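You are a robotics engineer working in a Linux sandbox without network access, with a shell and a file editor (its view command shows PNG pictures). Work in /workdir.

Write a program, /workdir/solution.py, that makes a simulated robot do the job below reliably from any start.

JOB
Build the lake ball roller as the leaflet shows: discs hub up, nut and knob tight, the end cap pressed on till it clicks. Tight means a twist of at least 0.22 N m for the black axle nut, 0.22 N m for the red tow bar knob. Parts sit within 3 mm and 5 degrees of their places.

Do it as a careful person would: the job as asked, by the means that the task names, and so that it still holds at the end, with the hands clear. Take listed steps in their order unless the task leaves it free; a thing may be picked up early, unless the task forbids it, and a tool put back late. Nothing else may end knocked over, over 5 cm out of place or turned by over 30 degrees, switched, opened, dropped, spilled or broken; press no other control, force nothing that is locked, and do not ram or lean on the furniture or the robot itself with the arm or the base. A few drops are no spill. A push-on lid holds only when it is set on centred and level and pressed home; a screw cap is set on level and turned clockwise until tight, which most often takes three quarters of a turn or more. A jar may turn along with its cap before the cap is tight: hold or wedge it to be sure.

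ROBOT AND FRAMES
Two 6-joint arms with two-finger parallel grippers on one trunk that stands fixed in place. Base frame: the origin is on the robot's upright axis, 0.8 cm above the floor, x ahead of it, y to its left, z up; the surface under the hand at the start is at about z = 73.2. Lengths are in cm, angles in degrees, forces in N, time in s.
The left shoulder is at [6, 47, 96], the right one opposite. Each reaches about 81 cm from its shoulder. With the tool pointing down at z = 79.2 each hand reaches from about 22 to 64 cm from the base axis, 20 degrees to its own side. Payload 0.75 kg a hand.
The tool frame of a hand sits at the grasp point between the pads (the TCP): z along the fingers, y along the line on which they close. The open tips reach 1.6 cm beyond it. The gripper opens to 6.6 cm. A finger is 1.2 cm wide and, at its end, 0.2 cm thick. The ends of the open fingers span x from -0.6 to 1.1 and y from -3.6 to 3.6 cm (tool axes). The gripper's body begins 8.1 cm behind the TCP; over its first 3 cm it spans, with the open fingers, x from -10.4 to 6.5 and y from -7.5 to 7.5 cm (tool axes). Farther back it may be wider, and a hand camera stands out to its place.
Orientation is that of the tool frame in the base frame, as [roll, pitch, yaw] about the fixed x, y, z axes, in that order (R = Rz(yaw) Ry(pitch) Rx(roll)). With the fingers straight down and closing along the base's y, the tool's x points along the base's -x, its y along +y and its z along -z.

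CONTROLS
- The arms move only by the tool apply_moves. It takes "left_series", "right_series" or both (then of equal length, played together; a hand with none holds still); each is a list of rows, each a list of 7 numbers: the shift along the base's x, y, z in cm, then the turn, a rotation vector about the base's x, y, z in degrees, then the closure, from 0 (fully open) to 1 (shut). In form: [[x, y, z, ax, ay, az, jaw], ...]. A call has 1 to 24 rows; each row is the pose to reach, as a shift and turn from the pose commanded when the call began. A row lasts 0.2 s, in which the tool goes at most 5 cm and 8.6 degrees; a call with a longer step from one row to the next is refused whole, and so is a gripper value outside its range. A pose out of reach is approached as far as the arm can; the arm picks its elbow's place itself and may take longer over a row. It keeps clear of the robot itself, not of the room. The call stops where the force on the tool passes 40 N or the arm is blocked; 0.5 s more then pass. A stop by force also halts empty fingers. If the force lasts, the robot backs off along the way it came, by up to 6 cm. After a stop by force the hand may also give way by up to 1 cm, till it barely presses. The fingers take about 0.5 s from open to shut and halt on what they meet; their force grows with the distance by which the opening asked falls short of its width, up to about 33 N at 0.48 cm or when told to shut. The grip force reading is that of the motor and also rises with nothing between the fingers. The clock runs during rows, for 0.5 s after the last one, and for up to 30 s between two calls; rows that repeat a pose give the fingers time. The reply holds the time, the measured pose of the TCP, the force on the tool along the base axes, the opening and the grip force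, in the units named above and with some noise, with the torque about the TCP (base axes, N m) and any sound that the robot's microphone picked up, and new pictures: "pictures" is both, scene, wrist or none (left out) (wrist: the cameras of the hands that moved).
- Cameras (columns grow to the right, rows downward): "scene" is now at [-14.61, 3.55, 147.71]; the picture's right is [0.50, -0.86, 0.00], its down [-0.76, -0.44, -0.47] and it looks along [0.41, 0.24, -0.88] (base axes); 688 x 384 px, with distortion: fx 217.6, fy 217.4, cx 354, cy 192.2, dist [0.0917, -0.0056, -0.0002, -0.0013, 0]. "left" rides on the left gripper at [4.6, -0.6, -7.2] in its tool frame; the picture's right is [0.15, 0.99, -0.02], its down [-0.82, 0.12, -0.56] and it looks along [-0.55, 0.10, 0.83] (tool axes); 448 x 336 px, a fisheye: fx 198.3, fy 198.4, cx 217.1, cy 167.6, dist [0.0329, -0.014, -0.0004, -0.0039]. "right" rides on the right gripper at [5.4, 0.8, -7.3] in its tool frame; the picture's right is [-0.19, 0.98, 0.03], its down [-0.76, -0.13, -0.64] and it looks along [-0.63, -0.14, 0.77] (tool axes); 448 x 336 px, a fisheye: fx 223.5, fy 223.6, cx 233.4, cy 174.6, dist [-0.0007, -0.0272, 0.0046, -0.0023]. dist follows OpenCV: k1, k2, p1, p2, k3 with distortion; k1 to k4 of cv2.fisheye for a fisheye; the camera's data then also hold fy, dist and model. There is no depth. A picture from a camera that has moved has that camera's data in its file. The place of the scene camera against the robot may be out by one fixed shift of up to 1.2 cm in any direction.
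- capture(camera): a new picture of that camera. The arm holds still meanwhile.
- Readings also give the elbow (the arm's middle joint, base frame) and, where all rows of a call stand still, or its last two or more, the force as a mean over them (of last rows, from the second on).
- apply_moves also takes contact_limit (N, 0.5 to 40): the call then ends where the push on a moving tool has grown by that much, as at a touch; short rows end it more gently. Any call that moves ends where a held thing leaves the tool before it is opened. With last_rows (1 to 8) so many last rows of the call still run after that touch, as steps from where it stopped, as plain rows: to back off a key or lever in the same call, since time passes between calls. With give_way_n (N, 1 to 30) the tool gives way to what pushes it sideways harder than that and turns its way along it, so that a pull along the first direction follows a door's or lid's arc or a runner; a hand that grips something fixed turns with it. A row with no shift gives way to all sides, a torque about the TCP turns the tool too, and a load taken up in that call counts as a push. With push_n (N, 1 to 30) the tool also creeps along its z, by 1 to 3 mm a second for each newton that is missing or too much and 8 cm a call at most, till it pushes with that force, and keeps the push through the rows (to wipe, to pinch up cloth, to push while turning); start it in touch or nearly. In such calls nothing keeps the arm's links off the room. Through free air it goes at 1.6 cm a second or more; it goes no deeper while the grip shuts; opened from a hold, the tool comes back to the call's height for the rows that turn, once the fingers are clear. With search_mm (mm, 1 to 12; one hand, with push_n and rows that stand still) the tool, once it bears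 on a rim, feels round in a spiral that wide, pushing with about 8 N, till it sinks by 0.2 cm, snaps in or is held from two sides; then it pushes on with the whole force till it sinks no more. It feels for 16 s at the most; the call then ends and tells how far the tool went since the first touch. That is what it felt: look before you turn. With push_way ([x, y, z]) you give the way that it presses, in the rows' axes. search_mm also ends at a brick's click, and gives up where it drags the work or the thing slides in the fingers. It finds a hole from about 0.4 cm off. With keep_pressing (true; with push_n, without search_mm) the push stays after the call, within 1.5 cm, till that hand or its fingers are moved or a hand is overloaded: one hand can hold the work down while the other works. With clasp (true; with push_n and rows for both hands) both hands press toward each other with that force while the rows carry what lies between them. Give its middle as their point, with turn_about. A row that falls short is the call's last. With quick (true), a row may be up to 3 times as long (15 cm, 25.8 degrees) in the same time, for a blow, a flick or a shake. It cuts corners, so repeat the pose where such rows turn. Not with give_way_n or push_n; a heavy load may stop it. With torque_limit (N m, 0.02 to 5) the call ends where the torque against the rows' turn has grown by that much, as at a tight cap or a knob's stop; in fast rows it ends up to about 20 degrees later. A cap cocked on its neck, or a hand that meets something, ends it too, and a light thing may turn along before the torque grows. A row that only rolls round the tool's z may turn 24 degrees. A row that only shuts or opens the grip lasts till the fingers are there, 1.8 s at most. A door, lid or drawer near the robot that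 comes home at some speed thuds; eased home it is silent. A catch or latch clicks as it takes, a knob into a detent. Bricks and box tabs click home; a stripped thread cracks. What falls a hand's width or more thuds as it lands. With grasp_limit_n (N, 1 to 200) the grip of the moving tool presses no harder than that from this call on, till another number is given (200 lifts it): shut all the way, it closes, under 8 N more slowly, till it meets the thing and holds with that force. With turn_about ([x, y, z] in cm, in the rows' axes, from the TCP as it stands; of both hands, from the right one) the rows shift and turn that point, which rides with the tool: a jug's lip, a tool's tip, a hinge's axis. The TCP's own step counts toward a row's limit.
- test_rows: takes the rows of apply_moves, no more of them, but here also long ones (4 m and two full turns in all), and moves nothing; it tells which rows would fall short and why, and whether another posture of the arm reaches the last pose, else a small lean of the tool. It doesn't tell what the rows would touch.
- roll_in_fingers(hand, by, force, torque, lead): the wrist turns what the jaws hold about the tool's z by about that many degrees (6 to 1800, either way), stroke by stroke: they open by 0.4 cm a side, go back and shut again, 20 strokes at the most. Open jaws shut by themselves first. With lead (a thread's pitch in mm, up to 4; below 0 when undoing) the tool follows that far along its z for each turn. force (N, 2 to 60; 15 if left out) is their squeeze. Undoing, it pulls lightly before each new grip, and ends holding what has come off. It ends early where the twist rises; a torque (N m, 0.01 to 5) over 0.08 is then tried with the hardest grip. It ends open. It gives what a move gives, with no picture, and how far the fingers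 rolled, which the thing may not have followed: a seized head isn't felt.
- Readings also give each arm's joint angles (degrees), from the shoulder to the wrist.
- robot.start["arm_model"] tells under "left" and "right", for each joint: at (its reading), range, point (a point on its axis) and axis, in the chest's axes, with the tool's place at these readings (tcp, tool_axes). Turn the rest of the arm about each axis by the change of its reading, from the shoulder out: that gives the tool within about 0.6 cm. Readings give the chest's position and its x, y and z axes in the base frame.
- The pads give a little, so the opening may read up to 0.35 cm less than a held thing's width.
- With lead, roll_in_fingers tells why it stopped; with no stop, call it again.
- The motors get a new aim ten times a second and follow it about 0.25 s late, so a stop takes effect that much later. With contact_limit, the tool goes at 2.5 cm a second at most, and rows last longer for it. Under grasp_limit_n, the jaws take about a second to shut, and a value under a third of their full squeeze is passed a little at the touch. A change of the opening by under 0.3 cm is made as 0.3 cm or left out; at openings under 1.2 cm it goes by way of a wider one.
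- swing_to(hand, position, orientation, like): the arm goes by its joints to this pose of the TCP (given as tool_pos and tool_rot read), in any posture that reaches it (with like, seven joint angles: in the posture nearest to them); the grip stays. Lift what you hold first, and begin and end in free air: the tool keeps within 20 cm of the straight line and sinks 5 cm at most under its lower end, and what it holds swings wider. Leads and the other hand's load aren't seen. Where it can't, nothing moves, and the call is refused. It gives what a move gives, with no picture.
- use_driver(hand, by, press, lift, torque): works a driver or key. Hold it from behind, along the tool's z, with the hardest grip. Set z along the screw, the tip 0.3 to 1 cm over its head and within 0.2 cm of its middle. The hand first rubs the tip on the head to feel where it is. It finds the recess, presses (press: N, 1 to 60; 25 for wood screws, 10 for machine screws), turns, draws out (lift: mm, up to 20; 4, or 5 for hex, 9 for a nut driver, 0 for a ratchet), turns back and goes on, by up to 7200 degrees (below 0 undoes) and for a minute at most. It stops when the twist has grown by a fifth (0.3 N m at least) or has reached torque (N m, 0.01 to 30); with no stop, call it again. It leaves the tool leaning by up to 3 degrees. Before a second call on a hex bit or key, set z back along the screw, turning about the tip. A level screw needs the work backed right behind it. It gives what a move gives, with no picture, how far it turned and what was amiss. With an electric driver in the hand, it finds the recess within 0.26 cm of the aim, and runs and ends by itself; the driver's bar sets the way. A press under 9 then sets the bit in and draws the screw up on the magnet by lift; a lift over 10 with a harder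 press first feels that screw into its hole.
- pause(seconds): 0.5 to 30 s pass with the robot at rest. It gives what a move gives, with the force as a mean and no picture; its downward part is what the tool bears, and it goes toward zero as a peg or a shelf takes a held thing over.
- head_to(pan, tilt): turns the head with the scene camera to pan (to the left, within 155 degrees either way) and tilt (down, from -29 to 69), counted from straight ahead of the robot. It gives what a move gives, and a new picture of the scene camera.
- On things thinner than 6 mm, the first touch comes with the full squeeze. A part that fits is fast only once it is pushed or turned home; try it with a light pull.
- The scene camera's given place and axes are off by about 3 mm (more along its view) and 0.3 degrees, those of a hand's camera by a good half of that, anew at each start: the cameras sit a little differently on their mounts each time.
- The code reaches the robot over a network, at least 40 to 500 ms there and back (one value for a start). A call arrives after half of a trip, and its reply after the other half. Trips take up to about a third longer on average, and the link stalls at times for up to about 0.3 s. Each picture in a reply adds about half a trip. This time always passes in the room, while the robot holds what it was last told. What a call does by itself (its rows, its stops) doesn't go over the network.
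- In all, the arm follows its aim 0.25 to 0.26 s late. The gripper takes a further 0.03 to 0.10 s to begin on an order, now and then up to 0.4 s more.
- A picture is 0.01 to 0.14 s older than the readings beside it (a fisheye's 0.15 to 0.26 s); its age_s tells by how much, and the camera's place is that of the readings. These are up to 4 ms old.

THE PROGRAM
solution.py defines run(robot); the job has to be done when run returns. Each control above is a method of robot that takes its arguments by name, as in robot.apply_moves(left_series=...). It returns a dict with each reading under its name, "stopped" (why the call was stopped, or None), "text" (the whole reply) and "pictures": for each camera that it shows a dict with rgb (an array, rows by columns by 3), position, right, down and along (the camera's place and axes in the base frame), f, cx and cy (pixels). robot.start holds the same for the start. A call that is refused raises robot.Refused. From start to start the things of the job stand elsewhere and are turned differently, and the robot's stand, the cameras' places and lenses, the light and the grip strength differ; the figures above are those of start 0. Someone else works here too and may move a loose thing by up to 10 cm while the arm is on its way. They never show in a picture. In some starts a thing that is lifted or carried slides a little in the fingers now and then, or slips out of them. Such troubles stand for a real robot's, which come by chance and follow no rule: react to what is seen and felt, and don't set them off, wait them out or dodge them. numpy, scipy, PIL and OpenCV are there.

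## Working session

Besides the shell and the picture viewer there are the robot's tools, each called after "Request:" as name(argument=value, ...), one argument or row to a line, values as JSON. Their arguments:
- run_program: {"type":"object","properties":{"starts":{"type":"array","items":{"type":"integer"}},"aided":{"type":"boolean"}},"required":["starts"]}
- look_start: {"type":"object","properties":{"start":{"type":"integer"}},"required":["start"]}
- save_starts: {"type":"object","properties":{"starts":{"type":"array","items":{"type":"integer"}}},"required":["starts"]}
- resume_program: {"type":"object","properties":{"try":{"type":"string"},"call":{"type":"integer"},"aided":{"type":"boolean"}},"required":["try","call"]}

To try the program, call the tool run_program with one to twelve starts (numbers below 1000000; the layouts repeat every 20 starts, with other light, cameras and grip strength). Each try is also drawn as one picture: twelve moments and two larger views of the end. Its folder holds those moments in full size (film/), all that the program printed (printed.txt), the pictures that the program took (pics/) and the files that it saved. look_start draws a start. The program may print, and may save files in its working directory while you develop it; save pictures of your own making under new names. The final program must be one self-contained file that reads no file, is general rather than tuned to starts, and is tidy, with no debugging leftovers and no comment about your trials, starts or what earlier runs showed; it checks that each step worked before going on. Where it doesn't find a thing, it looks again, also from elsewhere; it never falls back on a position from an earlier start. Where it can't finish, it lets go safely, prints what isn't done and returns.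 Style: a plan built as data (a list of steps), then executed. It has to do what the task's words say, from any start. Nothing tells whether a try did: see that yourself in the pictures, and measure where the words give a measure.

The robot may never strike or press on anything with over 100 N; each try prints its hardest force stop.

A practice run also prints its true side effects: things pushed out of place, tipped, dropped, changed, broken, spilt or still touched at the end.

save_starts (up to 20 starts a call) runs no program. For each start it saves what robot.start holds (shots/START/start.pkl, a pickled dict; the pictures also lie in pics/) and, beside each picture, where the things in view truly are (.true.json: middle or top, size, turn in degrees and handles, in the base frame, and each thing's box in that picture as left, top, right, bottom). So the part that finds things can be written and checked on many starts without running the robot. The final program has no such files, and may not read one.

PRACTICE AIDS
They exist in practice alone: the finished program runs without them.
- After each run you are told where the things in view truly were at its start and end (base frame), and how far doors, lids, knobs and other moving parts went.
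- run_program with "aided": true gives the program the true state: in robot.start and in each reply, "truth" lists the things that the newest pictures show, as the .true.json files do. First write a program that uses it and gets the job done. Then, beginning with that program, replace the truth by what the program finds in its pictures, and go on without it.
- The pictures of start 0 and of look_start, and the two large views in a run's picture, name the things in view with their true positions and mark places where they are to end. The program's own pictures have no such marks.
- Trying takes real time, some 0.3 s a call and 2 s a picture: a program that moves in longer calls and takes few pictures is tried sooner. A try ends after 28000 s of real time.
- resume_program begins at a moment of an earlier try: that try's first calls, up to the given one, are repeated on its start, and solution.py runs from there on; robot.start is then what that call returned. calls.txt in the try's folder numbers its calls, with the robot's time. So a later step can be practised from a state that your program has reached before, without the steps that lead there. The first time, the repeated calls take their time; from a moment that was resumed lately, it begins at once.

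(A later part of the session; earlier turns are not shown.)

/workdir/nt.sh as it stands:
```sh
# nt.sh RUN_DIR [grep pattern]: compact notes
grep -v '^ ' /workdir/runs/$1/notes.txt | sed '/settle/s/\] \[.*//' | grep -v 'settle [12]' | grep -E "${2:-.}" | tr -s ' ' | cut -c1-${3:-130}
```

Request:
run_program(
  starts=[1001,1024,1064,1118,1090,1092,1077,1094,1025,1116,1019,1133],
  aided=true,
)

```text
start 1001: the program ran to its end; ended at 1867 s after 637 calls; force stops 0; side effects: none; picture: runs/048_start1001/film.png
truly, at the start (base frame, cm): white bush middle [38.5, 7.5, 74.2], turned 26.0 degrees; orange disc middle [40.6, 56.4, 74.4], turned -177.0 degrees; black spacer middle [34.7, -7.2, 74.9], turned 73.0 degrees; green disc middle [29.9, 35.2, 74.4], turned 31.0 degrees; black spacer middle [27.3, -4.9, 74.9], turned 151.0 degrees; green disc middle [51.1, 33.1, 74.4], turned -165.0 degrees; black spacer middle [61.3, -19.7, 74.9], turned 171.0 degrees; green disc middle [54.9, 8.2, 74.4], turned 21.0 degrees; black spacer middle [29.5, 22.2, 74.9], turned 93.0 degrees; orange disc middle [22.7, 54.8, 74.4], turned 177.0 degrees; white bush middle [36.5, 16.4, 74.2], turned -54.0 degrees; grey sleeve middle [42.3, -15.5, 79.4], turned 58.0 degrees; yellow rope bobbin middle [53.8, -4.4, 74.8], turned 149.0 degrees; grey sleeve middle [43.2, -19.0, 79.4], turned -13.0 degrees; side bar middle [25.8, 11.2, 75.6], turned 101.0 degrees; black axle nut middle [33.1, -14.6, 74.6], turned -156.0 degrees
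truly, at the end (base frame, cm): orange disc middle [42.1, 20.8, 93.8], turned 102.0 degrees; black spacer middle [42.1, 20.8, 87.3], turned 173.0 degrees; green disc middle [42.1, 20.7, 85.1], turned -162.0 degrees; green disc middle [42.1, 20.8, 89.4], turned -106.0 degrees; green disc middle [42.0, 20.7, 80.8], turned 172.0 degrees; orange disc middle [42.0, 20.7, 76.4], turned 19.0 degrees; grey sleeve middle [43.0, 11.6, 79.2], turned 107.0 degrees; yellow rope bobbin middle [43.0, 11.6, 85.2], turned -159.0 degrees; grey sleeve middle [43.0, 11.7, 91.2], turned 120.0 degrees; side bar middle [42.6, 16.3, 96.5], turned -84.0 degrees; black axle nut middle [42.1, 20.8, 97.9], turned -81.0 degrees; red tow bar knob middle [43.0, 11.6, 97.9], turned -90.0 degrees; blue end cap middle [42.1, 20.8, 100.0], turned 10.0 degrees
The roller is built.

start 1024: the program ran to its end; ended at 2180 s after 755 calls; force stops 0; side effects: none; picture: runs/048_start1024/film.png
truly, at the start (base frame, cm): white bush middle [41.8, -27.6, 74.9], turned -149.0 degrees; orange disc middle [51.3, 67.9, 75.1], turned 13.0 degrees; black spacer middle [55.0, -12.7, 75.6], turned 82.0 degrees; green disc middle [69.2, 61.6, 75.1], turned -103.0 degrees; black spacer middle [51.5, 31.5, 75.6], turned -93.0 degrees; green disc middle [54.8, 41.6, 75.1], turned 171.0 degrees; black spacer middle [57.6, 2.4, 75.6], turned -9.0 degrees; green disc middle [71.0, -17.4, 75.1], turned -55.0 degrees; black spacer middle [39.4, 9.8, 75.6], turned 118.0 degrees; orange disc middle [70.7, 37.5, 75.1], turned 159.0 degrees; white bush middle [51.3, 14.0, 74.9], turned 14.0 degrees; grey sleeve middle [48.9, -2.7, 80.1], turned 160.0 degrees; yellow rope bobbin middle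 [40.3, -7.4, 75.5], turned 136.0 degrees; grey sleeve middle [46.6, -10.1, 80.1], turned -47.0 degrees; side bar middle [44.5, 26.3, 76.3], turned 82.0 degrees; black axle nut middle [51.8, -32.4, 75.3], turned -162.0 degrees
truly, at the end (base frame, cm): orange disc middle [60.6, 24.0, 77.1], turned -82.0 degrees; black spacer middle [60.5, 24.0, 92.3], turned 149.0 degrees; green disc middle [60.6, 24.1, 81.4], turned -157.0 degrees; black spacer middle [60.6, 24.0, 83.6], turned 37.0 degrees; green disc middle [60.5, 24.0, 85.8], turned -81.0 degrees; black spacer middle [60.6, 24.0, 87.9], turned 48.0 degrees; green disc middle [60.6, 23.9, 90.1], turned -56.0 degrees; orange disc middle [60.6, 24.0, 94.4], turned -156.0 degrees; grey sleeve middle [59.6, 14.8, 79.9], turned 151.0 degrees; yellow rope bobbin middle [59.6, 14.8, 85.9], turned -108.0 degrees; grey sleeve middle [59.7, 14.9, 91.9], turned -29.0 degrees; side bar middle [60.1, 19.3, 97.2], turned 84.0 degrees; black axle nut middle [60.6, 24.0, 98.6], turned 178.0 degrees; red tow bar knob middle [59.6, 14.8, 98.6], turned -26.0 degrees; blue end cap middle [60.6, 24.0, 100.7], turned 138.0 degrees
The roller is built.

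start 1064: the program ran to its end; ended at 2595 s after 956 calls; force stops 0; side effects: none; picture: runs/048_start1064/film.png
truly, at the start (base frame, cm): white bush middle [41.8, -27.6, 74.9], turned -149.0 degrees; orange disc middle [51.3, 67.9, 75.1], turned 13.0 degrees; black spacer middle [55.0, -12.7, 75.6], turned 82.0 degrees; green disc middle [69.2, 61.6, 75.1], turned -103.0 degrees; black spacer middle [51.5, 31.5, 75.6], turned -93.0 degrees; green disc middle [54.8, 41.6, 75.1], turned 171.0 degrees; black spacer middle [57.6, 2.4, 75.6], turned -9.0 degrees; green disc middle [71.0, -17.4, 75.1], turned -55.0 degrees; black spacer middle [39.4, 9.8, 75.6], turned 118.0 degrees; orange disc middle [70.7, 37.5, 75.1], turned 159.0 degrees; white bush middle [51.3, 14.0, 74.9], turned 14.0 degrees; grey sleeve middle [48.9, -2.7, 80.1], turned 160.0 degrees; yellow rope bobbin middle [40.3, -7.4, 75.5], turned 136.0 degrees; grey sleeve middle [46.6, -10.1, 80.1], turned -47.0 degrees; side bar middle [44.5, 26.3, 76.3], turned 82.0 degrees; black axle nut middle [51.8, -32.4, 75.3], turned -162.0 degrees
truly, at the end (base frame, cm): orange disc middle [60.6, 24.0, 77.1], turned -82.0 degrees; black spacer middle [60.5, 24.0, 92.3], turned -16.0 degrees; green disc middle [60.5, 24.0, 81.4], turned -157.0 degrees; green disc middle [60.5, 24.0, 90.1], turned 154.0 degrees; black spacer middle [60.5, 24.0, 87.9], turned 64.0 degrees; green disc middle [60.7, 24.0, 85.8], turned -81.0 degrees; orange disc middle [60.6, 23.9, 94.4], turned -144.0 degrees; grey sleeve middle [59.6, 14.8, 79.9], turned 153.0 degrees; yellow rope bobbin middle [59.7, 14.8, 85.9], turned -116.0 degrees; grey sleeve middle [59.6, 14.8, 91.9], turned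 -14.0 degrees; side bar middle [60.1, 19.5, 97.2], turned 85.0 degrees; black axle nut middle [60.6, 24.0, 98.6], turned 169.0 degrees; red tow bar knob middle [59.6, 14.8, 98.6], turned -34.0 degrees; blue end cap middle [60.6, 24.0, 100.7], turned 139.0 degrees
thread green disc (axle): the green disc slipped out of the fingers
thread green disc (axle): the green disc cannot be picked up
thread green disc (axle): the green disc cannot be picked up
bridge side bar (axle): the side bar slipped out of the fingers
bridge side bar (axle): the side bar slipped out of the fingers
The roller is built.

start 1118: the program ran to its end; ended at 1803 s after 573 calls; force stops 0; side effects: none; picture: runs/048_start1118/film.png
truly, at the start (base frame, cm): white bush middle [35.6, -13.4, 74.2], turned -101.0 degrees; orange disc middle [35.3, 46.5, 74.4], turned 112.0 degrees; black spacer middle [57.4, 37.9, 74.9], turned -99.0 degrees; green disc middle [47.2, 71.4, 74.4], turned 167.0 degrees; black spacer middle [29.2, 24.9, 74.9], turned -22.0 degrees; green disc middle [63.6, 8.6, 74.4], turned -144.0 degrees; black spacer middle [40.5, -4.5, 74.9], turned -74.0 degrees; green disc middle [33.6, 67.0, 74.4], turned 14.0 degrees; black spacer middle [52.7, -20.0, 74.9], turned -60.0 degrees; orange disc middle [54.0, 52.5, 74.4], turned 63.0 degrees; white bush middle [40.4, 19.8, 74.2], turned -144.0 degrees; grey sleeve middle [57.6, -7.7, 79.4], turned -110.0 degrees; yellow rope bobbin middle [43.7, 5.3, 74.8], turned -61.0 degrees; grey sleeve middle [56.0, -12.4, 79.4], turned 63.0 degrees; side bar middle [34.3, 30.6, 75.6], turned -76.0 degrees; black axle nut middle [33.8, 11.2, 74.6], turned 28.0 degrees
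truly, at the end (base frame, cm): orange disc middle [51.5, 33.7, 93.7], turned -70.0 degrees; green disc middle [51.4, 33.8, 85.1], turned 103.0 degrees; green disc middle [51.4, 33.7, 89.4], turned -105.0 degrees; green disc middle [51.4, 33.8, 80.7], turned -99.0 degrees; orange disc middle [51.4, 33.7, 76.4], turned -36.0 degrees; grey sleeve middle [51.7, 24.6, 91.2], turned 106.0 degrees; yellow rope bobbin middle [51.7, 24.6, 85.2], turned -3.0 degrees; grey sleeve middle [51.6, 24.5, 79.2], turned -94.0 degrees; side bar middle [51.5, 29.1, 96.5], turned 91.0 degrees; black axle nut middle [51.4, 33.8, 97.9], turned -59.0 degrees; red tow bar knob middle [51.7, 24.6, 97.9], turned -138.0 degrees; blue end cap middle [51.4, 33.8, 100.0], turned -111.0 degrees
The roller is built.

start 1090: the program ran to its end; ended at 2283 s after 749 calls; force stops 0; side effects: none; picture: runs/048_start1090/film.png
truly, at the start (base frame, cm): white bush middle [23.9, -4.8, 74.6], turned -1.0 degrees; orange disc middle [48.8, -4.9, 74.8], turned 110.0 degrees; black spacer middle [31.8, 18.4, 75.3], turned 40.0 degrees; green disc middle [56.1, 14.4, 74.8], turned 91.0 degrees; black spacer middle [54.7, -22.3, 75.3], turned 147.0 degrees; green disc middle [42.8, 37.3, 74.8], turned 13.0 degrees; black spacer middle [40.3, -1.8, 75.3], turned 172.0 degrees; green disc middle [30.7, 65.9, 74.8], turned 131.0 degrees; black spacer middle [66.5, -15.7, 75.3], turned 77.0 degrees; orange disc middle [24.1, 30.6, 74.8], turned -170.0 degrees; white bush middle [30.6, -0.8, 74.6], turned 20.0 degrees; grey sleeve middle [42.2, -20.4, 79.8], turned -144.0 degrees; yellow rope bobbin middle [24.6, -25.2, 75.2], turned 8.0 degrees; grey sleeve middle [44.2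, -23.0, 79.8], turned -23.0 degrees; side bar middle [25.1, 12.3, 76.0], turned -93.0 degrees; black axle nut middle [50.5, -15.2, 75.0], turned -120.0 degrees
truly, at the end (base frame, cm): orange disc middle [42.3, 18.3, 94.2], turned 134.0 degrees; black spacer middle [42.2, 18.4, 83.3], turned -44.0 degrees; green disc middle [42.2, 18.2, 85.5], turned -65.0 degrees; green disc middle [42.2, 18.4, 81.2], turned -41.0 degrees; green disc middle [42.2, 18.3, 89.8], turned 18.0 degrees; orange disc middle [42.2, 18.4, 76.8], turned -2.0 degrees; grey sleeve middle [43.0, 9.1, 91.6], turned 0.0 degrees; yellow rope bobbin middle [43.1, 9.1, 85.6], turned 122.0 degrees; grey sleeve middle [43.1, 9.2, 79.6], turned 135.0 degrees; side bar middle [42.6, 13.6, 96.9], turned -85.0 degrees; black axle nut middle [42.2, 18.3, 98.3], turned -79.0 degrees; red tow bar knob middle [43.1, 9.1, 98.3], turned 129.0 degrees; blue end cap middle [42.2, 18.3, 100.4], turned 97.0 degrees
bridge side bar (axle): the side bar slipped out of the fingers
bridge side bar (axle): the side bar is out of reach
The roller is built.

start 1092: the program ran to its end; ended at 1987 s after 637 calls; force stops 0; side effects: none; picture: runs/048_start1092/film.png
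truly, at the start (base frame, cm): white bush middle [42.1, -5.4, 73.7], turned 145.0 degrees; orange disc middle [28.8, 41.3, 73.9], turned 123.0 degrees; black spacer middle [30.6, 4.1, 74.4], turned 109.0 degrees; green disc middle [55.5, 9.8, 73.9], turned -118.0 degrees; black spacer middle [48.8, -20.0, 74.4], turned 144.0 degrees; green disc middle [39.9, 59.6, 73.9], turned -136.0 degrees; black spacer middle [52.1, -9.5, 74.4], turned 116.0 degrees; green disc middle [25.5, 55.3, 73.9], turned -60.0 degrees; black spacer middle [28.2, -18.5, 74.4], turned 166.0 degrees; orange disc middle [52.7, 44.1, 73.9], turned -154.0 degrees; white bush middle [26.5, -4.4, 73.7], turned 73.0 degrees; grey sleeve middle [33.8, -7.0, 78.9], turned -169.0 degrees; yellow rope bobbin middle [38.0, 18.9, 74.3], turned -175.0 degrees; grey sleeve middle [36.8, -10.9, 78.9], turned 4.0 degrees; side bar middle [31.4, 15.4, 75.1], turned 89.0 degrees; black axle nut middle [36.7, -19.8, 74.1], turned -170.0 degrees
truly, at the end (base frame, cm): orange disc middle [44.1, 24.0, 75.9], turned 19.0 degrees; green disc middle [44.1, 24.0, 88.9], turned -133.0 degrees; black spacer middle [44.1, 23.9, 82.4], turned 66.0 degrees; green disc middle [44.1, 24.0, 80.3], turned 144.0 degrees; green disc middle [44.0, 24.0, 84.6], turned 168.0 degrees; orange disc middle [44.0, 23.9, 93.3], turned -95.0 degrees; grey sleeve middle [44.9, 14.8, 78.7], turned -81.0 degrees; yellow rope bobbin middle [44.9, 14.8, 84.7], turned -111.0 degrees; grey sleeve middle [44.9, 14.9, 90.7], turned 27.0 degrees; side bar middle [44.5, 19.3, 96.0], turned -85.0 degrees; black axle nut middle [44.0, 24.0, 97.4], turned 111.0 degrees; red tow bar knob middle [44.9, 14.8, 97.4], turned -152.0 degrees;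 blue end cap middle [44.0, 24.0, 99.5], turned 132.0 degrees
The roller is built.

start 1077: the program ran to its end; ended at 1742 s after 602 calls; force stops 0; side effects: none; picture: runs/048_start1077/film.png
truly, at the start (base frame, cm): white bush middle [24.9, -14.9, 74.6], turned -129.0 degrees; orange disc middle [55.9, 68.8, 74.8], turned 125.0 degrees; black spacer middle [60.0, 6.5, 75.3], turned -31.0 degrees; green disc middle [36.6, 58.2, 74.8], turned -129.0 degrees; black spacer middle [27.9, 25.2, 75.3], turned -167.0 degrees; green disc middle [55.3, 47.8, 74.8], turned -9.0 degrees; black spacer middle [27.1, 7.5, 75.3], turned 142.0 degrees; green disc middle [32.6, 76.7, 74.8], turned -59.0 degrees; black spacer middle [48.5, 35.2, 75.3], turned -172.0 degrees; orange disc middle [65.8, 25.3, 74.8], turned -33.0 degrees; white bush middle [43.3, 21.7, 74.6], turned -65.0 degrees; grey sleeve middle [37.6, 4.4, 79.8], turned 134.0 degrees; yellow rope bobbin middle [58.1, 33.8, 75.2], turned 156.0 degrees; grey sleeve middle [34.1, -1.8, 79.8], turned 47.0 degrees; side bar middle [24.8, 38.4, 76.0], turned -99.0 degrees; black axle nut middle [34.8, -10.6, 75.0], turned -163.0 degrees
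truly, at the end (base frame, cm): orange disc middle [44.5, 44.1, 76.8], turned 14.0 degrees; green disc middle [44.5, 44.1, 81.2], turned 17.0 degrees; green disc middle [44.5, 44.1, 89.8], turned 52.0 degrees; green disc middle [44.5, 44.1, 85.5], turned 159.0 degrees; orange disc middle [44.6, 44.0, 94.2], turned -25.0 degrees; grey sleeve middle [44.3, 34.8, 79.6], turned -51.0 degrees; yellow rope bobbin middle [44.3, 34.8, 85.6], turned 179.0 degrees; grey sleeve middle [44.4, 34.9, 91.6], turned -143.0 degrees; side bar middle [44.5, 39.4, 96.9], turned -91.0 degrees; black axle nut middle [44.5, 44.1, 98.3], turned -41.0 degrees; red tow bar knob middle [44.3, 34.9, 98.3], turned 170.0 degrees; blue end cap middle [44.5, 44.1, 100.4], turned 14.0 degrees; bar rest middle [24.8, 38.3, 74.8], turned -102.0 degrees
The roller is built.

start 1094: the program ran to its end; ended at 1992 s after 632 calls; force stops 0; side effects: none; picture: runs/048_start1094/film.png
truly, at the start (base frame, cm): white bush middle [39.3, 10.7, 75.6], turned -109.0 degrees; orange disc middle [35.8, 68.7, 75.8], turned -85.0 degrees; black spacer middle [51.7, 28.3, 76.3], turned -90.0 degrees; green disc middle [29.5, 50.5, 75.8], turned 75.0 degrees; black spacer middle [32.4, -0.8, 76.3], turned 160.0 degrees; green disc middle [46.4, 48.5, 75.8], turned 141.0 degrees; black spacer middle [28.3, -21.3, 76.3], turned -25.0 degrees; green disc middle [50.3, 62.8, 75.8], turned -162.0 degrees; black spacer middle [25.7, 0.4, 76.3], turned -54.0 degrees; orange disc middle [54.7, -0.2, 75.8], turned -78.0 degrees; white bush middle [25.7, 6.9, 75.6], turned -10.0 degrees; grey sleeve middle [43.2, -9.2, 80.8], turned -6.0 degrees; yellow rope bobbin middle [35.6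, 19.3, 76.2], turned 94.0 degrees; grey sleeve middle [44.5, -15.0, 80.8], turned -29.0 degrees; side bar middle [27.6, 32.2, 77.0], turned -85.0 degrees; black axle nut middle [52.9, 15.8, 76.0], turned -155.0 degrees
truly, at the end (base frame, cm): orange disc middle [45.0, 31.8, 77.8], turned 153.0 degrees; green disc middle [45.0, 31.9, 82.1], turned -28.0 degrees; green disc middle [45.0, 31.8, 90.8], turned -77.0 degrees; green disc middle [45.0, 31.9, 86.5], turned 100.0 degrees; orange disc middle [45.0, 31.8, 95.1], turned -10.0 degrees; grey sleeve middle [44.8, 22.6, 80.6], turned 74.0 degrees; yellow rope bobbin middle [44.8, 22.6, 86.6], turned 106.0 degrees; grey sleeve middle [44.8, 22.7, 92.6], turned 90.0 degrees; side bar middle [44.9, 27.2, 97.9], turned 89.0 degrees; black axle nut middle [45.0, 31.8, 99.3], turned 178.0 degrees; red tow bar knob middle [44.8, 22.6, 99.3], turned 39.0 degrees; blue end cap middle [45.0, 31.8, 101.4], turned 112.0 degrees
thread grey sleeve (tow bar): the grey sleeve jams
The roller is built.

start 1025: the program ran to its end; ended at 2280 s after 748 calls; force stops 0; side effects: none; picture: runs/048_start1025/film.png
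truly, at the start (base frame, cm): white bush middle [37.5, 19.5, 74.0], turned -57.0 degrees; orange disc middle [68.9, -16.0, 74.2], turned -96.0 degrees; black spacer middle [27.0, 30.1, 74.7], turned -64.0 degrees; green disc middle [37.5, 28.3, 74.2], turned -83.0 degrees; black spacer middle [30.5, -9.6, 74.7], turned -123.0 degrees; green disc middle [46.1, 45.5, 74.2], turned 65.0 degrees; black spacer middle [46.2, -30.5, 74.7], turned -90.0 degrees; green disc middle [32.5, 46.0, 74.2], turned 112.0 degrees; black spacer middle [45.4, -5.2, 74.7], turned 28.0 degrees; orange disc middle [57.9, 19.9, 74.2], turned -171.0 degrees; white bush middle [63.1, 3.8, 74.0], turned 2.0 degrees; grey sleeve middle [50.9, -30.6, 79.2], turned -55.0 degrees; yellow rope bobbin middle [42.3, -8.7, 74.6], turned 32.0 degrees; grey sleeve middle [54.2, -34.3, 79.2], turned -139.0 degrees; side bar middle [29.2, 14.2, 75.4], turned -88.0 degrees; black axle nut middle [34.2, -37.8, 74.4], turned 95.0 degrees
truly, at the end (base frame, cm): orange disc middle [48.9, 12.6, 93.5], turned -77.0 degrees; green disc middle [48.9, 12.7, 80.5], turned 177.0 degrees; green disc middle [49.0, 12.6, 84.9], turned -17.0 degrees; black spacer middle [49.0, 12.7, 87.0], turned 173.0 degrees; green disc middle [48.9, 12.7, 89.2], turned 2.0 degrees; black spacer middle [49.0, 12.6, 91.4], turned 147.0 degrees; orange disc middle [49.0, 12.7, 76.2], turned 149.0 degrees; grey sleeve middle [50.0, 3.5, 79.0], turned 1.0 degrees; yellow rope bobbin middle [50.0, 3.5, 85.0], turned 114.0 degrees; grey sleeve middle [50.0, 3.5, 91.0], turned 16.0 degrees; side bar middle [49.6, 8.0, 96.3], turned 97.0 degrees; black axle nut middle [48.9, 12.7, 97.7], turned -143.0 degrees; red tow bar knob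 middle [50.0, 3.5, 97.7], turned 15.0 degrees; blue end cap middle [48.9, 12.7, 99.8], turned -78.0 degrees
The roller is built.

start 1116: the program ran to its end; ended at 1693 s after 565 calls; force stops 0; side effects: none; picture: runs/048_start1116/film.png
truly, at the start (base frame, cm): white bush middle [32.4, -19.5, 74.9], turned -37.0 degrees; orange disc middle [58.3, 72.8, 75.2], turned -110.0 degrees; black spacer middle [59.2, 29.0, 75.7], turned 4.0 degrees; green disc middle [51.7, 54.3, 75.2], turned -120.0 degrees; black spacer middle [30.0, -7.9, 75.7], turned -98.0 degrees; green disc middle [62.1, 16.7, 75.2], turned 0.0 degrees; black spacer middle [40.2, 4.0, 75.7], turned 154.0 degrees; green disc middle [42.7, 76.2, 75.2], turned 33.0 degrees; black spacer middle [39.9, 12.5, 75.7], turned 142.0 degrees; orange disc middle [38.6, 53.3, 75.2], turned 166.0 degrees; white bush middle [46.4, 1.3, 74.9], turned 113.0 degrees; grey sleeve middle [55.3, -6.9, 80.1], turned -37.0 degrees; yellow rope bobbin middle [43.1, 18.4, 75.5], turned -57.0 degrees; grey sleeve middle [56.9, -12.8, 80.1], turned 136.0 degrees; side bar middle [41.3, 34.4, 76.3], turned 75.0 degrees; black axle nut middle [28.5, 13.1, 75.4], turned -96.0 degrees
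truly, at the end (base frame, cm): orange disc middle [51.6, 35.7, 94.5], turned -168.0 degrees; green disc middle [51.6, 35.8, 90.2], turned -40.0 degrees; green disc middle [51.7, 35.7, 81.5], turned 9.0 degrees; green disc middle [51.7, 35.8, 85.8], turned -49.0 degrees; black spacer middle [51.7, 35.8, 79.3], turned 137.0 degrees; orange disc middle [51.6, 35.8, 77.2], turned -36.0 degrees; grey sleeve middle [50.9, 26.7, 79.9], turned 48.0 degrees; yellow rope bobbin middle [50.8, 26.7, 85.9], turned -54.0 degrees; grey sleeve middle [50.9, 26.6, 91.9], turned 6.0 degrees; side bar middle [51.3, 31.1, 97.2], turned -95.0 degrees; black axle nut middle [51.6, 35.7, 98.7], turned 68.0 degrees; red tow bar knob middle [50.8, 26.6, 98.7], turned 47.0 degrees; blue end cap middle [51.6, 35.7, 100.8], turned -26.0 degrees
The roller is built.

start 1019: the program ran to its end; ended at 2546 s after 784 calls; force stops 0; side effects: none; picture: runs/048_start1019/film.png
truly, at the start (base frame, cm): white bush middle [60.9, -31.5, 74.2], turned 51.0 degrees; orange disc middle [37.0, 33.6, 74.4], turned -156.0 degrees; black spacer middle [45.7, -25.5, 74.9], turned 132.0 degrees; green disc middle [56.2, 61.3, 74.4], turned -62.0 degrees; black spacer middle [35.9, 0.0, 74.9], turned -146.0 degrees; green disc middle [52.5, 41.4, 74.4], turned 16.0 degrees; black spacer middle [66.3, 11.1, 74.9], turned -179.0 degrees; green disc middle [37.1, 64.7, 74.4], turned 7.0 degrees; black spacer middle [46.0, 2.1, 74.9], turned -158.0 degrees; orange disc middle [62.6, 26.1, 74.4], turned -146.0 degrees; white bush middle [38.6, -9.1, 74.2], turned 109.0 degrees; grey sleeve middle [63.4, -19.2, 79.4], turned -153.0 degrees; yellow rope bobbin middle [46.5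, -16.3, 74.8], turned -138.0 degrees; grey sleeve middle [64.8, -22.1, 79.4], turned 119.0 degrees; side bar middle [35.6, 18.9, 75.6], turned 107.0 degrees; black axle nut middle [47.7, -4.8, 74.6], turned -102.0 degrees
truly, at the end (base frame, cm): orange disc middle [54.6, 22.7, 93.7], turned 13.0 degrees; green disc middle [54.5, 22.7, 85.1], turned -134.0 degrees; green disc middle [54.5, 22.7, 80.7], turned -44.0 degrees; green disc middle [54.6, 22.6, 89.4], turned -109.0 degrees; orange disc middle [54.6, 22.7, 76.4], turned 13.0 degrees; grey sleeve middle [55.1, 13.5, 91.2], turned 3.0 degrees; yellow rope bobbin middle [55.2, 13.5, 85.2], turned -32.0 degrees; grey sleeve middle [55.2, 13.5, 79.2], turned -110.0 degrees; side bar middle [54.8, 18.0, 96.5], turned -87.0 degrees; black axle nut middle [54.6, 22.6, 97.9], turned -71.0 degrees; red tow bar knob middle [55.2, 13.5, 97.9], turned 159.0 degrees; blue end cap middle [54.6, 22.6, 100.0], turned -108.0 degrees
screw on black axle nut (axle): the black axle nut jams
screw on red tow bar knob (tow bar): the red tow bar knob has shifted in the fingers
The roller is built.

start 1133: the program ran to its end; ended at 1712 s after 583 calls; force stops 0; side effects: none; picture: runs/048_start1133/film.png
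truly, at the start (base frame, cm): white bush middle [54.1, -2.3, 75.0], turned 59.0 degrees; orange disc middle [27.8, 53.3, 75.3], turned 51.0 degrees; black spacer middle [62.3, -1.8, 75.7], turned 21.0 degrees; green disc middle [26.8, 74.5, 75.3], turned -42.0 degrees; black spacer middle [53.0, -17.3, 75.7], turned -81.0 degrees; green disc middle [42.3, 52.5, 75.3], turned -86.0 degrees; black spacer middle [35.7, 1.6, 75.7], turned 115.0 degrees; green disc middle [43.1, 72.7, 75.3], turned 23.0 degrees; black spacer middle [27.5, -2.6, 75.7], turned 4.0 degrees; orange disc middle [53.5, 7.2, 75.3], turned -123.0 degrees; white bush middle [48.7, -0.9, 75.0], turned 14.0 degrees; grey sleeve middle [42.3, -8.8, 80.2], turned 130.0 degrees; yellow rope bobbin middle [29.1, 13.1, 75.6], turned 115.0 degrees; grey sleeve middle [44.9, -14.3, 80.2], turned 175.0 degrees; side bar middle [30.7, 28.3, 76.4], turned 89.0 degrees; black axle nut middle [36.1, 23.4, 75.5], turned 28.0 degrees
truly, at the end (base frame, cm): white bush middle [43.7, 34.5, 96.0], turned 98.0 degrees; orange disc middle [43.7, 34.6, 94.6], turned -158.0 degrees; green disc middle [43.7, 34.4, 85.9], turned 175.0 degrees; green disc middle [43.6, 34.5, 90.2], turned 50.0 degrees; green disc middle [43.7, 34.5, 81.6], turned -81.0 degrees; orange disc middle [43.7, 34.4, 77.2], turned -105.0 degrees; grey sleeve middle [44.2, 25.4, 80.0], turned -105.0 degrees; yellow rope bobbin middle [44.2, 25.4, 86.0], turned 80.0 degrees; grey sleeve middle [44.1, 25.3, 92.0], turned -86.0 degrees; side bar middle [43.9, 29.8, 97.3], turned -88.0 degrees; black axle nut middle [43.7, 34.5, 98.8], turned 1.0 degrees; red tow bar knob middle [44.1, 25.3, 98.8], turned 160.0 degrees; blue end cap middle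 [43.7, 34.5, 100.8], turned -140.0 degrees
The roller is built.
```

```bash
cd /workdir; sh nt.sh 048_start1064 | grep -v settle | awk '/slipped/&&!f{f=1; for(i=NR-6;i<NR;i++) print L[i]} {L[NR]=$0} f&&n++<62' | cut -c1-110
```

```text
113 inspect green disc [54.02 41.75 74.17] 1.00
114 down [-0.12 -0.02 -0.05]
115 grip 2.88
115 inspect green disc [54.01 41.88 74.21] 0.90
116 approach [ 8.05 0. 0. 18.5 35.02]
117 STOP stopped in row 16 (left hand): the held thing left the tool; the commanded pose is now the measured o
118 TROUBLE the green disc slipped out of the fingers
122 tip [0.02 0.04 0. ] 0.8824512
122 pick left green disc [55.3 35.84] [ 30.4 294. 35. 1.93 0. 0. 0. ]
125 inspect green disc [54.7 35.87 74.24] 0.84
126 down [0.04 0.03 0.11]
127 grip 2.94
127 inspect green disc [54.42 36.1 74.22] 0.46
129 inspect green disc [55.43 36.35 74.22] 0.69
129 pick left green disc [55.31 35.85] [ 29.07 264. 35. 1.55 0. 0. 0. ]
130 inspect green disc [55.43 36.41 74.21] 0.80
131 down [0.01 0. 0.28]
134 grip 2.98
134 inspect green disc [55.51 36.62 74.31] 0.41
136 inspect green disc [55.82 36.52 74.14] 0.36
136 pick left green disc [56.73 37.09] [ 13.85 294. 35. 2.37 0. 0. 0. ]
137 inspect green disc [56.31 37.3 74.26] 0.80
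138 down [-0.08 0.05 -0. ]
139 grip 2.85
139 inspect green disc [56.21 37.28 74.23] 0.50
141 inspect green disc [56.59 37.59 74.29] 0.71
141 pick left green disc [56.77 37.06] [ 52.71 324. 35. 3.31 0. 0. 0. ]
142 inspect green disc [56.57 37.52 74.29] 0.76
143 down [-0.06 -0.15 0.02]
144 grip 2.94
144 inspect green disc [56.41 37.45 74.27] 0.47
146 inspect green disc [56.37 37.33 74.3 ] 0.71
146 pick left green disc [56.76 37.06] [109.9 384. 35. 0.93 0. 0. 0. ]
149 inspect green disc [56.46 37.37 74.35] 0.71
150 down [ 0.03 -0.16 0.18]
151 grip 2.91
151 inspect green disc [56.52 37.29 74.29] 0.41
153 inspect green disc [56.42 37.23 74.36] 0.79
153 pick left green disc [56.76 37.01] [157.24 234. 35. 0.7 0. 0. 0. ]
155 inspect green disc [56.41 37.34 74.36] 0.91
156 down [-0.22 -0.14 0.23]
158 grip 2.94
158 inspect green disc [56.58 37.81 74.35] 0.40
160 inspect green disc [56.84 37.78 74.36] 0.93
160 pick left green disc [56.8 37.03] [159.31 132. 10. 2.13 0. 0. 0. ]
161 inspect green disc [57.04 37.75 74.37] 0.60
162 down [ 0.05 -0.05 -0.01]
163 grip 3.07
163 inspect green disc [57.29 37.95 74.31] 0.36
165 inspect green disc [57.07 37.76 74.35] 0.59
165 pick left green disc [56.84 37.06] [ 59.41 264. 35. 1.07 0. 0. 0. ]
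167 inspect green disc [56.76 37.84 74.35] 0.93
168 down [-0.03 -0.09 0.03]
169 grip 3.07
169 inspect green disc [56.77 38. 74.34] 0.46
171 inspect green disc [57.57 38.36 74.36] 0.85
171 pick left green disc [56.83 37.06] [164.59 174. 10. 1.76 0. 0. 0. ]
172 inspect green disc [57.34 38.21 74.29] 0.39
172 pick left green disc [57.97 38.01] [ 14.35 294. 35. 3.35 0. 0. 0. ]
174 inspect green disc [57.55 38.3 74.38] 0.90
175 down [-0.14 -0.05 -0.1 ]
176 grip 3.07
176 inspect green disc [57.32 38.19 74.33] 0.49
178 inspect green disc [57.65 38.37 74.38] 0.74
178 TROUBLE the green disc cannot be picked up
181 tip [ 0.02 -0.06 0. ] 0.88193536
181 pick left green disc [57.91 37.95] [124.32 378. 35. 0.86 0. 0. 0. ]
182 inspect green disc [57.76 38.38 74.39] 0.80
```

```bash
cd /workdir && for s in 1064 1090; do sh nt.sh 048_start$s | grep -v settle | sed -n '/= bridge/,/= screw/p' | cut -c1-120 | head -42; echo; done
```

```text
506 ===== bridge side bar (axle)
509 tip [-0.1 -0.04 0. ] 0.95825696
509 tip [ 0.06 -0.08 0. ] 0.5328545
509 pick left side bar [43.87 26.33] [112.66 262.5 48. 1.19 0. 0. 0. ]
511 inspect side bar [43.91 26.34 75.7 ] 0.99
512 down [ 0.45 -0.02 0.15]
515 grip 3.91
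515 inspect side bar [44. 26.34 75.69] 0.93
516 STOP stopped in row 5 (left hand): the held thing left the tool; the commanded pose is now the measured one
517 TROUBLE the side bar slipped out of the fingers
521 tip [0.02 0. 0. ] 0.94083744
521 tip [0.02 0.02 0. ] 0.494352
521 pick left side bar [43.6 24.62] [129.11 262.76 48. 1.01 0. 0. 0. ]
523 inspect side bar [43.97 25.55 75.73] 0.53
523 inspect side bar [42.17 25.74 74.21] 0.58
523 pick left side bar [44.07 26.31] [ 80.82 262.67 48. 1.72 0. 0. 0. ]
524 inspect side bar [44.08 26.35 75.76] 0.98
525 down [ 0.49 -0.01 0.28]
528 grip 3.91
528 inspect side bar [44.19 26.31 75.76] 0.97
529 approach [207.25 264.52 4. 22.5 47.88]
531 regard [ 0.01 -0.02 -0.5 ] 0.89 0.00
533 regard [-0.01 0.01 0.03] 0.86 0.00
533 held [-0. -0.02 -0.04] -0.01 [20.3 -4.5 2. ]
533 past 26.60 0 -0.04
534 regard [0.06 0.01 0.01] 0.86 0.00
534 held [-0. -0.07 -0.04] 1.07 [19.4 -5.1 1.7]
536 STOP stopped in row 5 (left hand): the held thing left the tool; the commanded pose is now the measured one
537 TROUBLE the side bar slipped out of the fingers
543 inspect side bar [59.46 19.44 96.75] 0.77
543 ===== screw on black axle nut (axle)

363 ===== bridge side bar (axle)
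366 tip [0.02 0. 0. ] 0.91807556
366 tip [-0.16 -0.06 0. ] 0.6348639
366 pick left side bar [24.8 12.27] [263.47 243.38 28. 1.16 -24. 0. 0. ]
368 inspect side bar [24.77 12.29 75.46] 0.99
369 down [-0.04 0.13 -0.06]
370 grip 3.93
370 inspect side bar [24.58 11.95 75.5 ] 0.84
373 STOP stopped in row 18 (left hand): the held thing left the tool; the commanded pose is now the measured one
374 TROUBLE the side bar slipped out of the fingers
378 tip [0. 0.06 0. ] 0.8920243
378 tip [0.02 0.04 0. ] 0.62777007
378 TROUBLE the side bar is out of reach
379 tip [-0.02 -0.04 0. ] 0.9143031
379 tip [-0.02 -0.04 0. ] 0.65581185
394 pick left side bar [32.28 62.46] [ 16.71 243.3 35. 8.29 0. 0. 0. ]
395 inspect side bar [31.94 62.94 75.35] 0.47
395 inspect side bar [31.9 63.5 73.97] 0.97
395 pick left side bar [31.9 63.5] [ 7.24 243.28 35. 3.84 0. 0. 0. ]
396 inspect side bar [31.92 63.49 73.96] 0.95
397 down [-0.02 0.16 0.13]
398 grip 3.93
398 inspect side bar [31.86 63.6 74.01] 0.89
399 approach [ 21.06 275.34 0. 22.5 35.09]
401 regard [ 0.02 -0.02 0.01] 0.88 0.00
403 regard [-0.03 0.03 0. ] 0.90 0.00
403 held [ 0.02 -0.02 0.03] 0.03 [1.4 0.1 2.9]
403 past 26.60 0 0.03
404 regard [ 0.06 -0.05 0.04] 0.90 0.00
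404 held [-0.04 0.03 -0.22] -0.45 [-0.1 -0.1 1.5]
407 regard [ 0.03 0.02 -0.01] 0.82 0.00
407 held [ 0.05 0.03 -0.19] -0.48 [ 8.3 -4.2 -1.6]
408 regard [ 0.01 -0.01 -0.03] 0.82 0.00
408 held [0.04 0.03 0.2 ] -0.17 [0.2 4.4 8.3]
413 inspect side bar [42.31 13.55 96.48] 0.85
413 ===== screw on black axle nut (axle)
```

```bash
cd /workdir && ls && wc -l src/*.py && cat final.sh && sh nt.sh 048_start1094 "jam|again|fail|shift" 200 | head -30; echo ----; sh nt.sh 048_start1019 "jam|again|fail|shift" 200 | head -30
```

```text
build.sh
calib0.py
calib1.py
col.pkl
dev.py
ed.py
exp.py
exp_c2.py
exp_cap.py
exp_drop.py
exp_slip.py
exp_w.py
explib.py
explib2.py
extra.pkl
final.sh
geo.py
kin.py
lagfit.py
lint.py
logwrap.py
lv.py
mkres.py
mont.py
nt.sh
pics
pnp.py
runs
shots
solution.py
src
src_v1
src_v2
src_v3
src_v4
src_v5
src_v6
src_v7
src_v8
st.py
start0
t1.py
t_app.py
t_bar.py
t_bridge.py
t_cap.py
t_check.py
t_col.py
t_drift.py
t_face.py
t_far.py
t_far2.py
t_fp.py
t_grip.py
t_hard.py
t_map.py
t_nut.py
t_past.py
t_pic.py
t_plan.py
t_png.py
t_reach.py
t_rod.py
t_route.py
t_seat.py
t_shape.py
t_shots.py
t_sl.py
t_slide.py
t_slip.py
t_st.py
t_surv.py
t_tip.py
t_tip2.py
t_tone.py
t_wall.py
tmp_a.py
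tmp_b.py
tmp_c.py
view
   180 src/a_geometry.py
   435 src/b_vision.py
   186 src/c_map.py
   142 src/d_plan.py
   208 src/e_hand.py
   518 src/f_bench.py
   361 src/f_job.py
    33 src/g_plan.py
  2063 total
cat /workdir/src/[a-g]_*.py | grep -vE '^\s*note\(|# DEV$' | sed 's/plan\[index:-1\]\[:2\]/plan[index:-1]/' > /workdir/solution.py
296 TROUBLE the grey sleeve jams
----
431 TROUBLE the black axle nut jams
567 TROUBLE the red tow bar knob has shifted in the fingers
```

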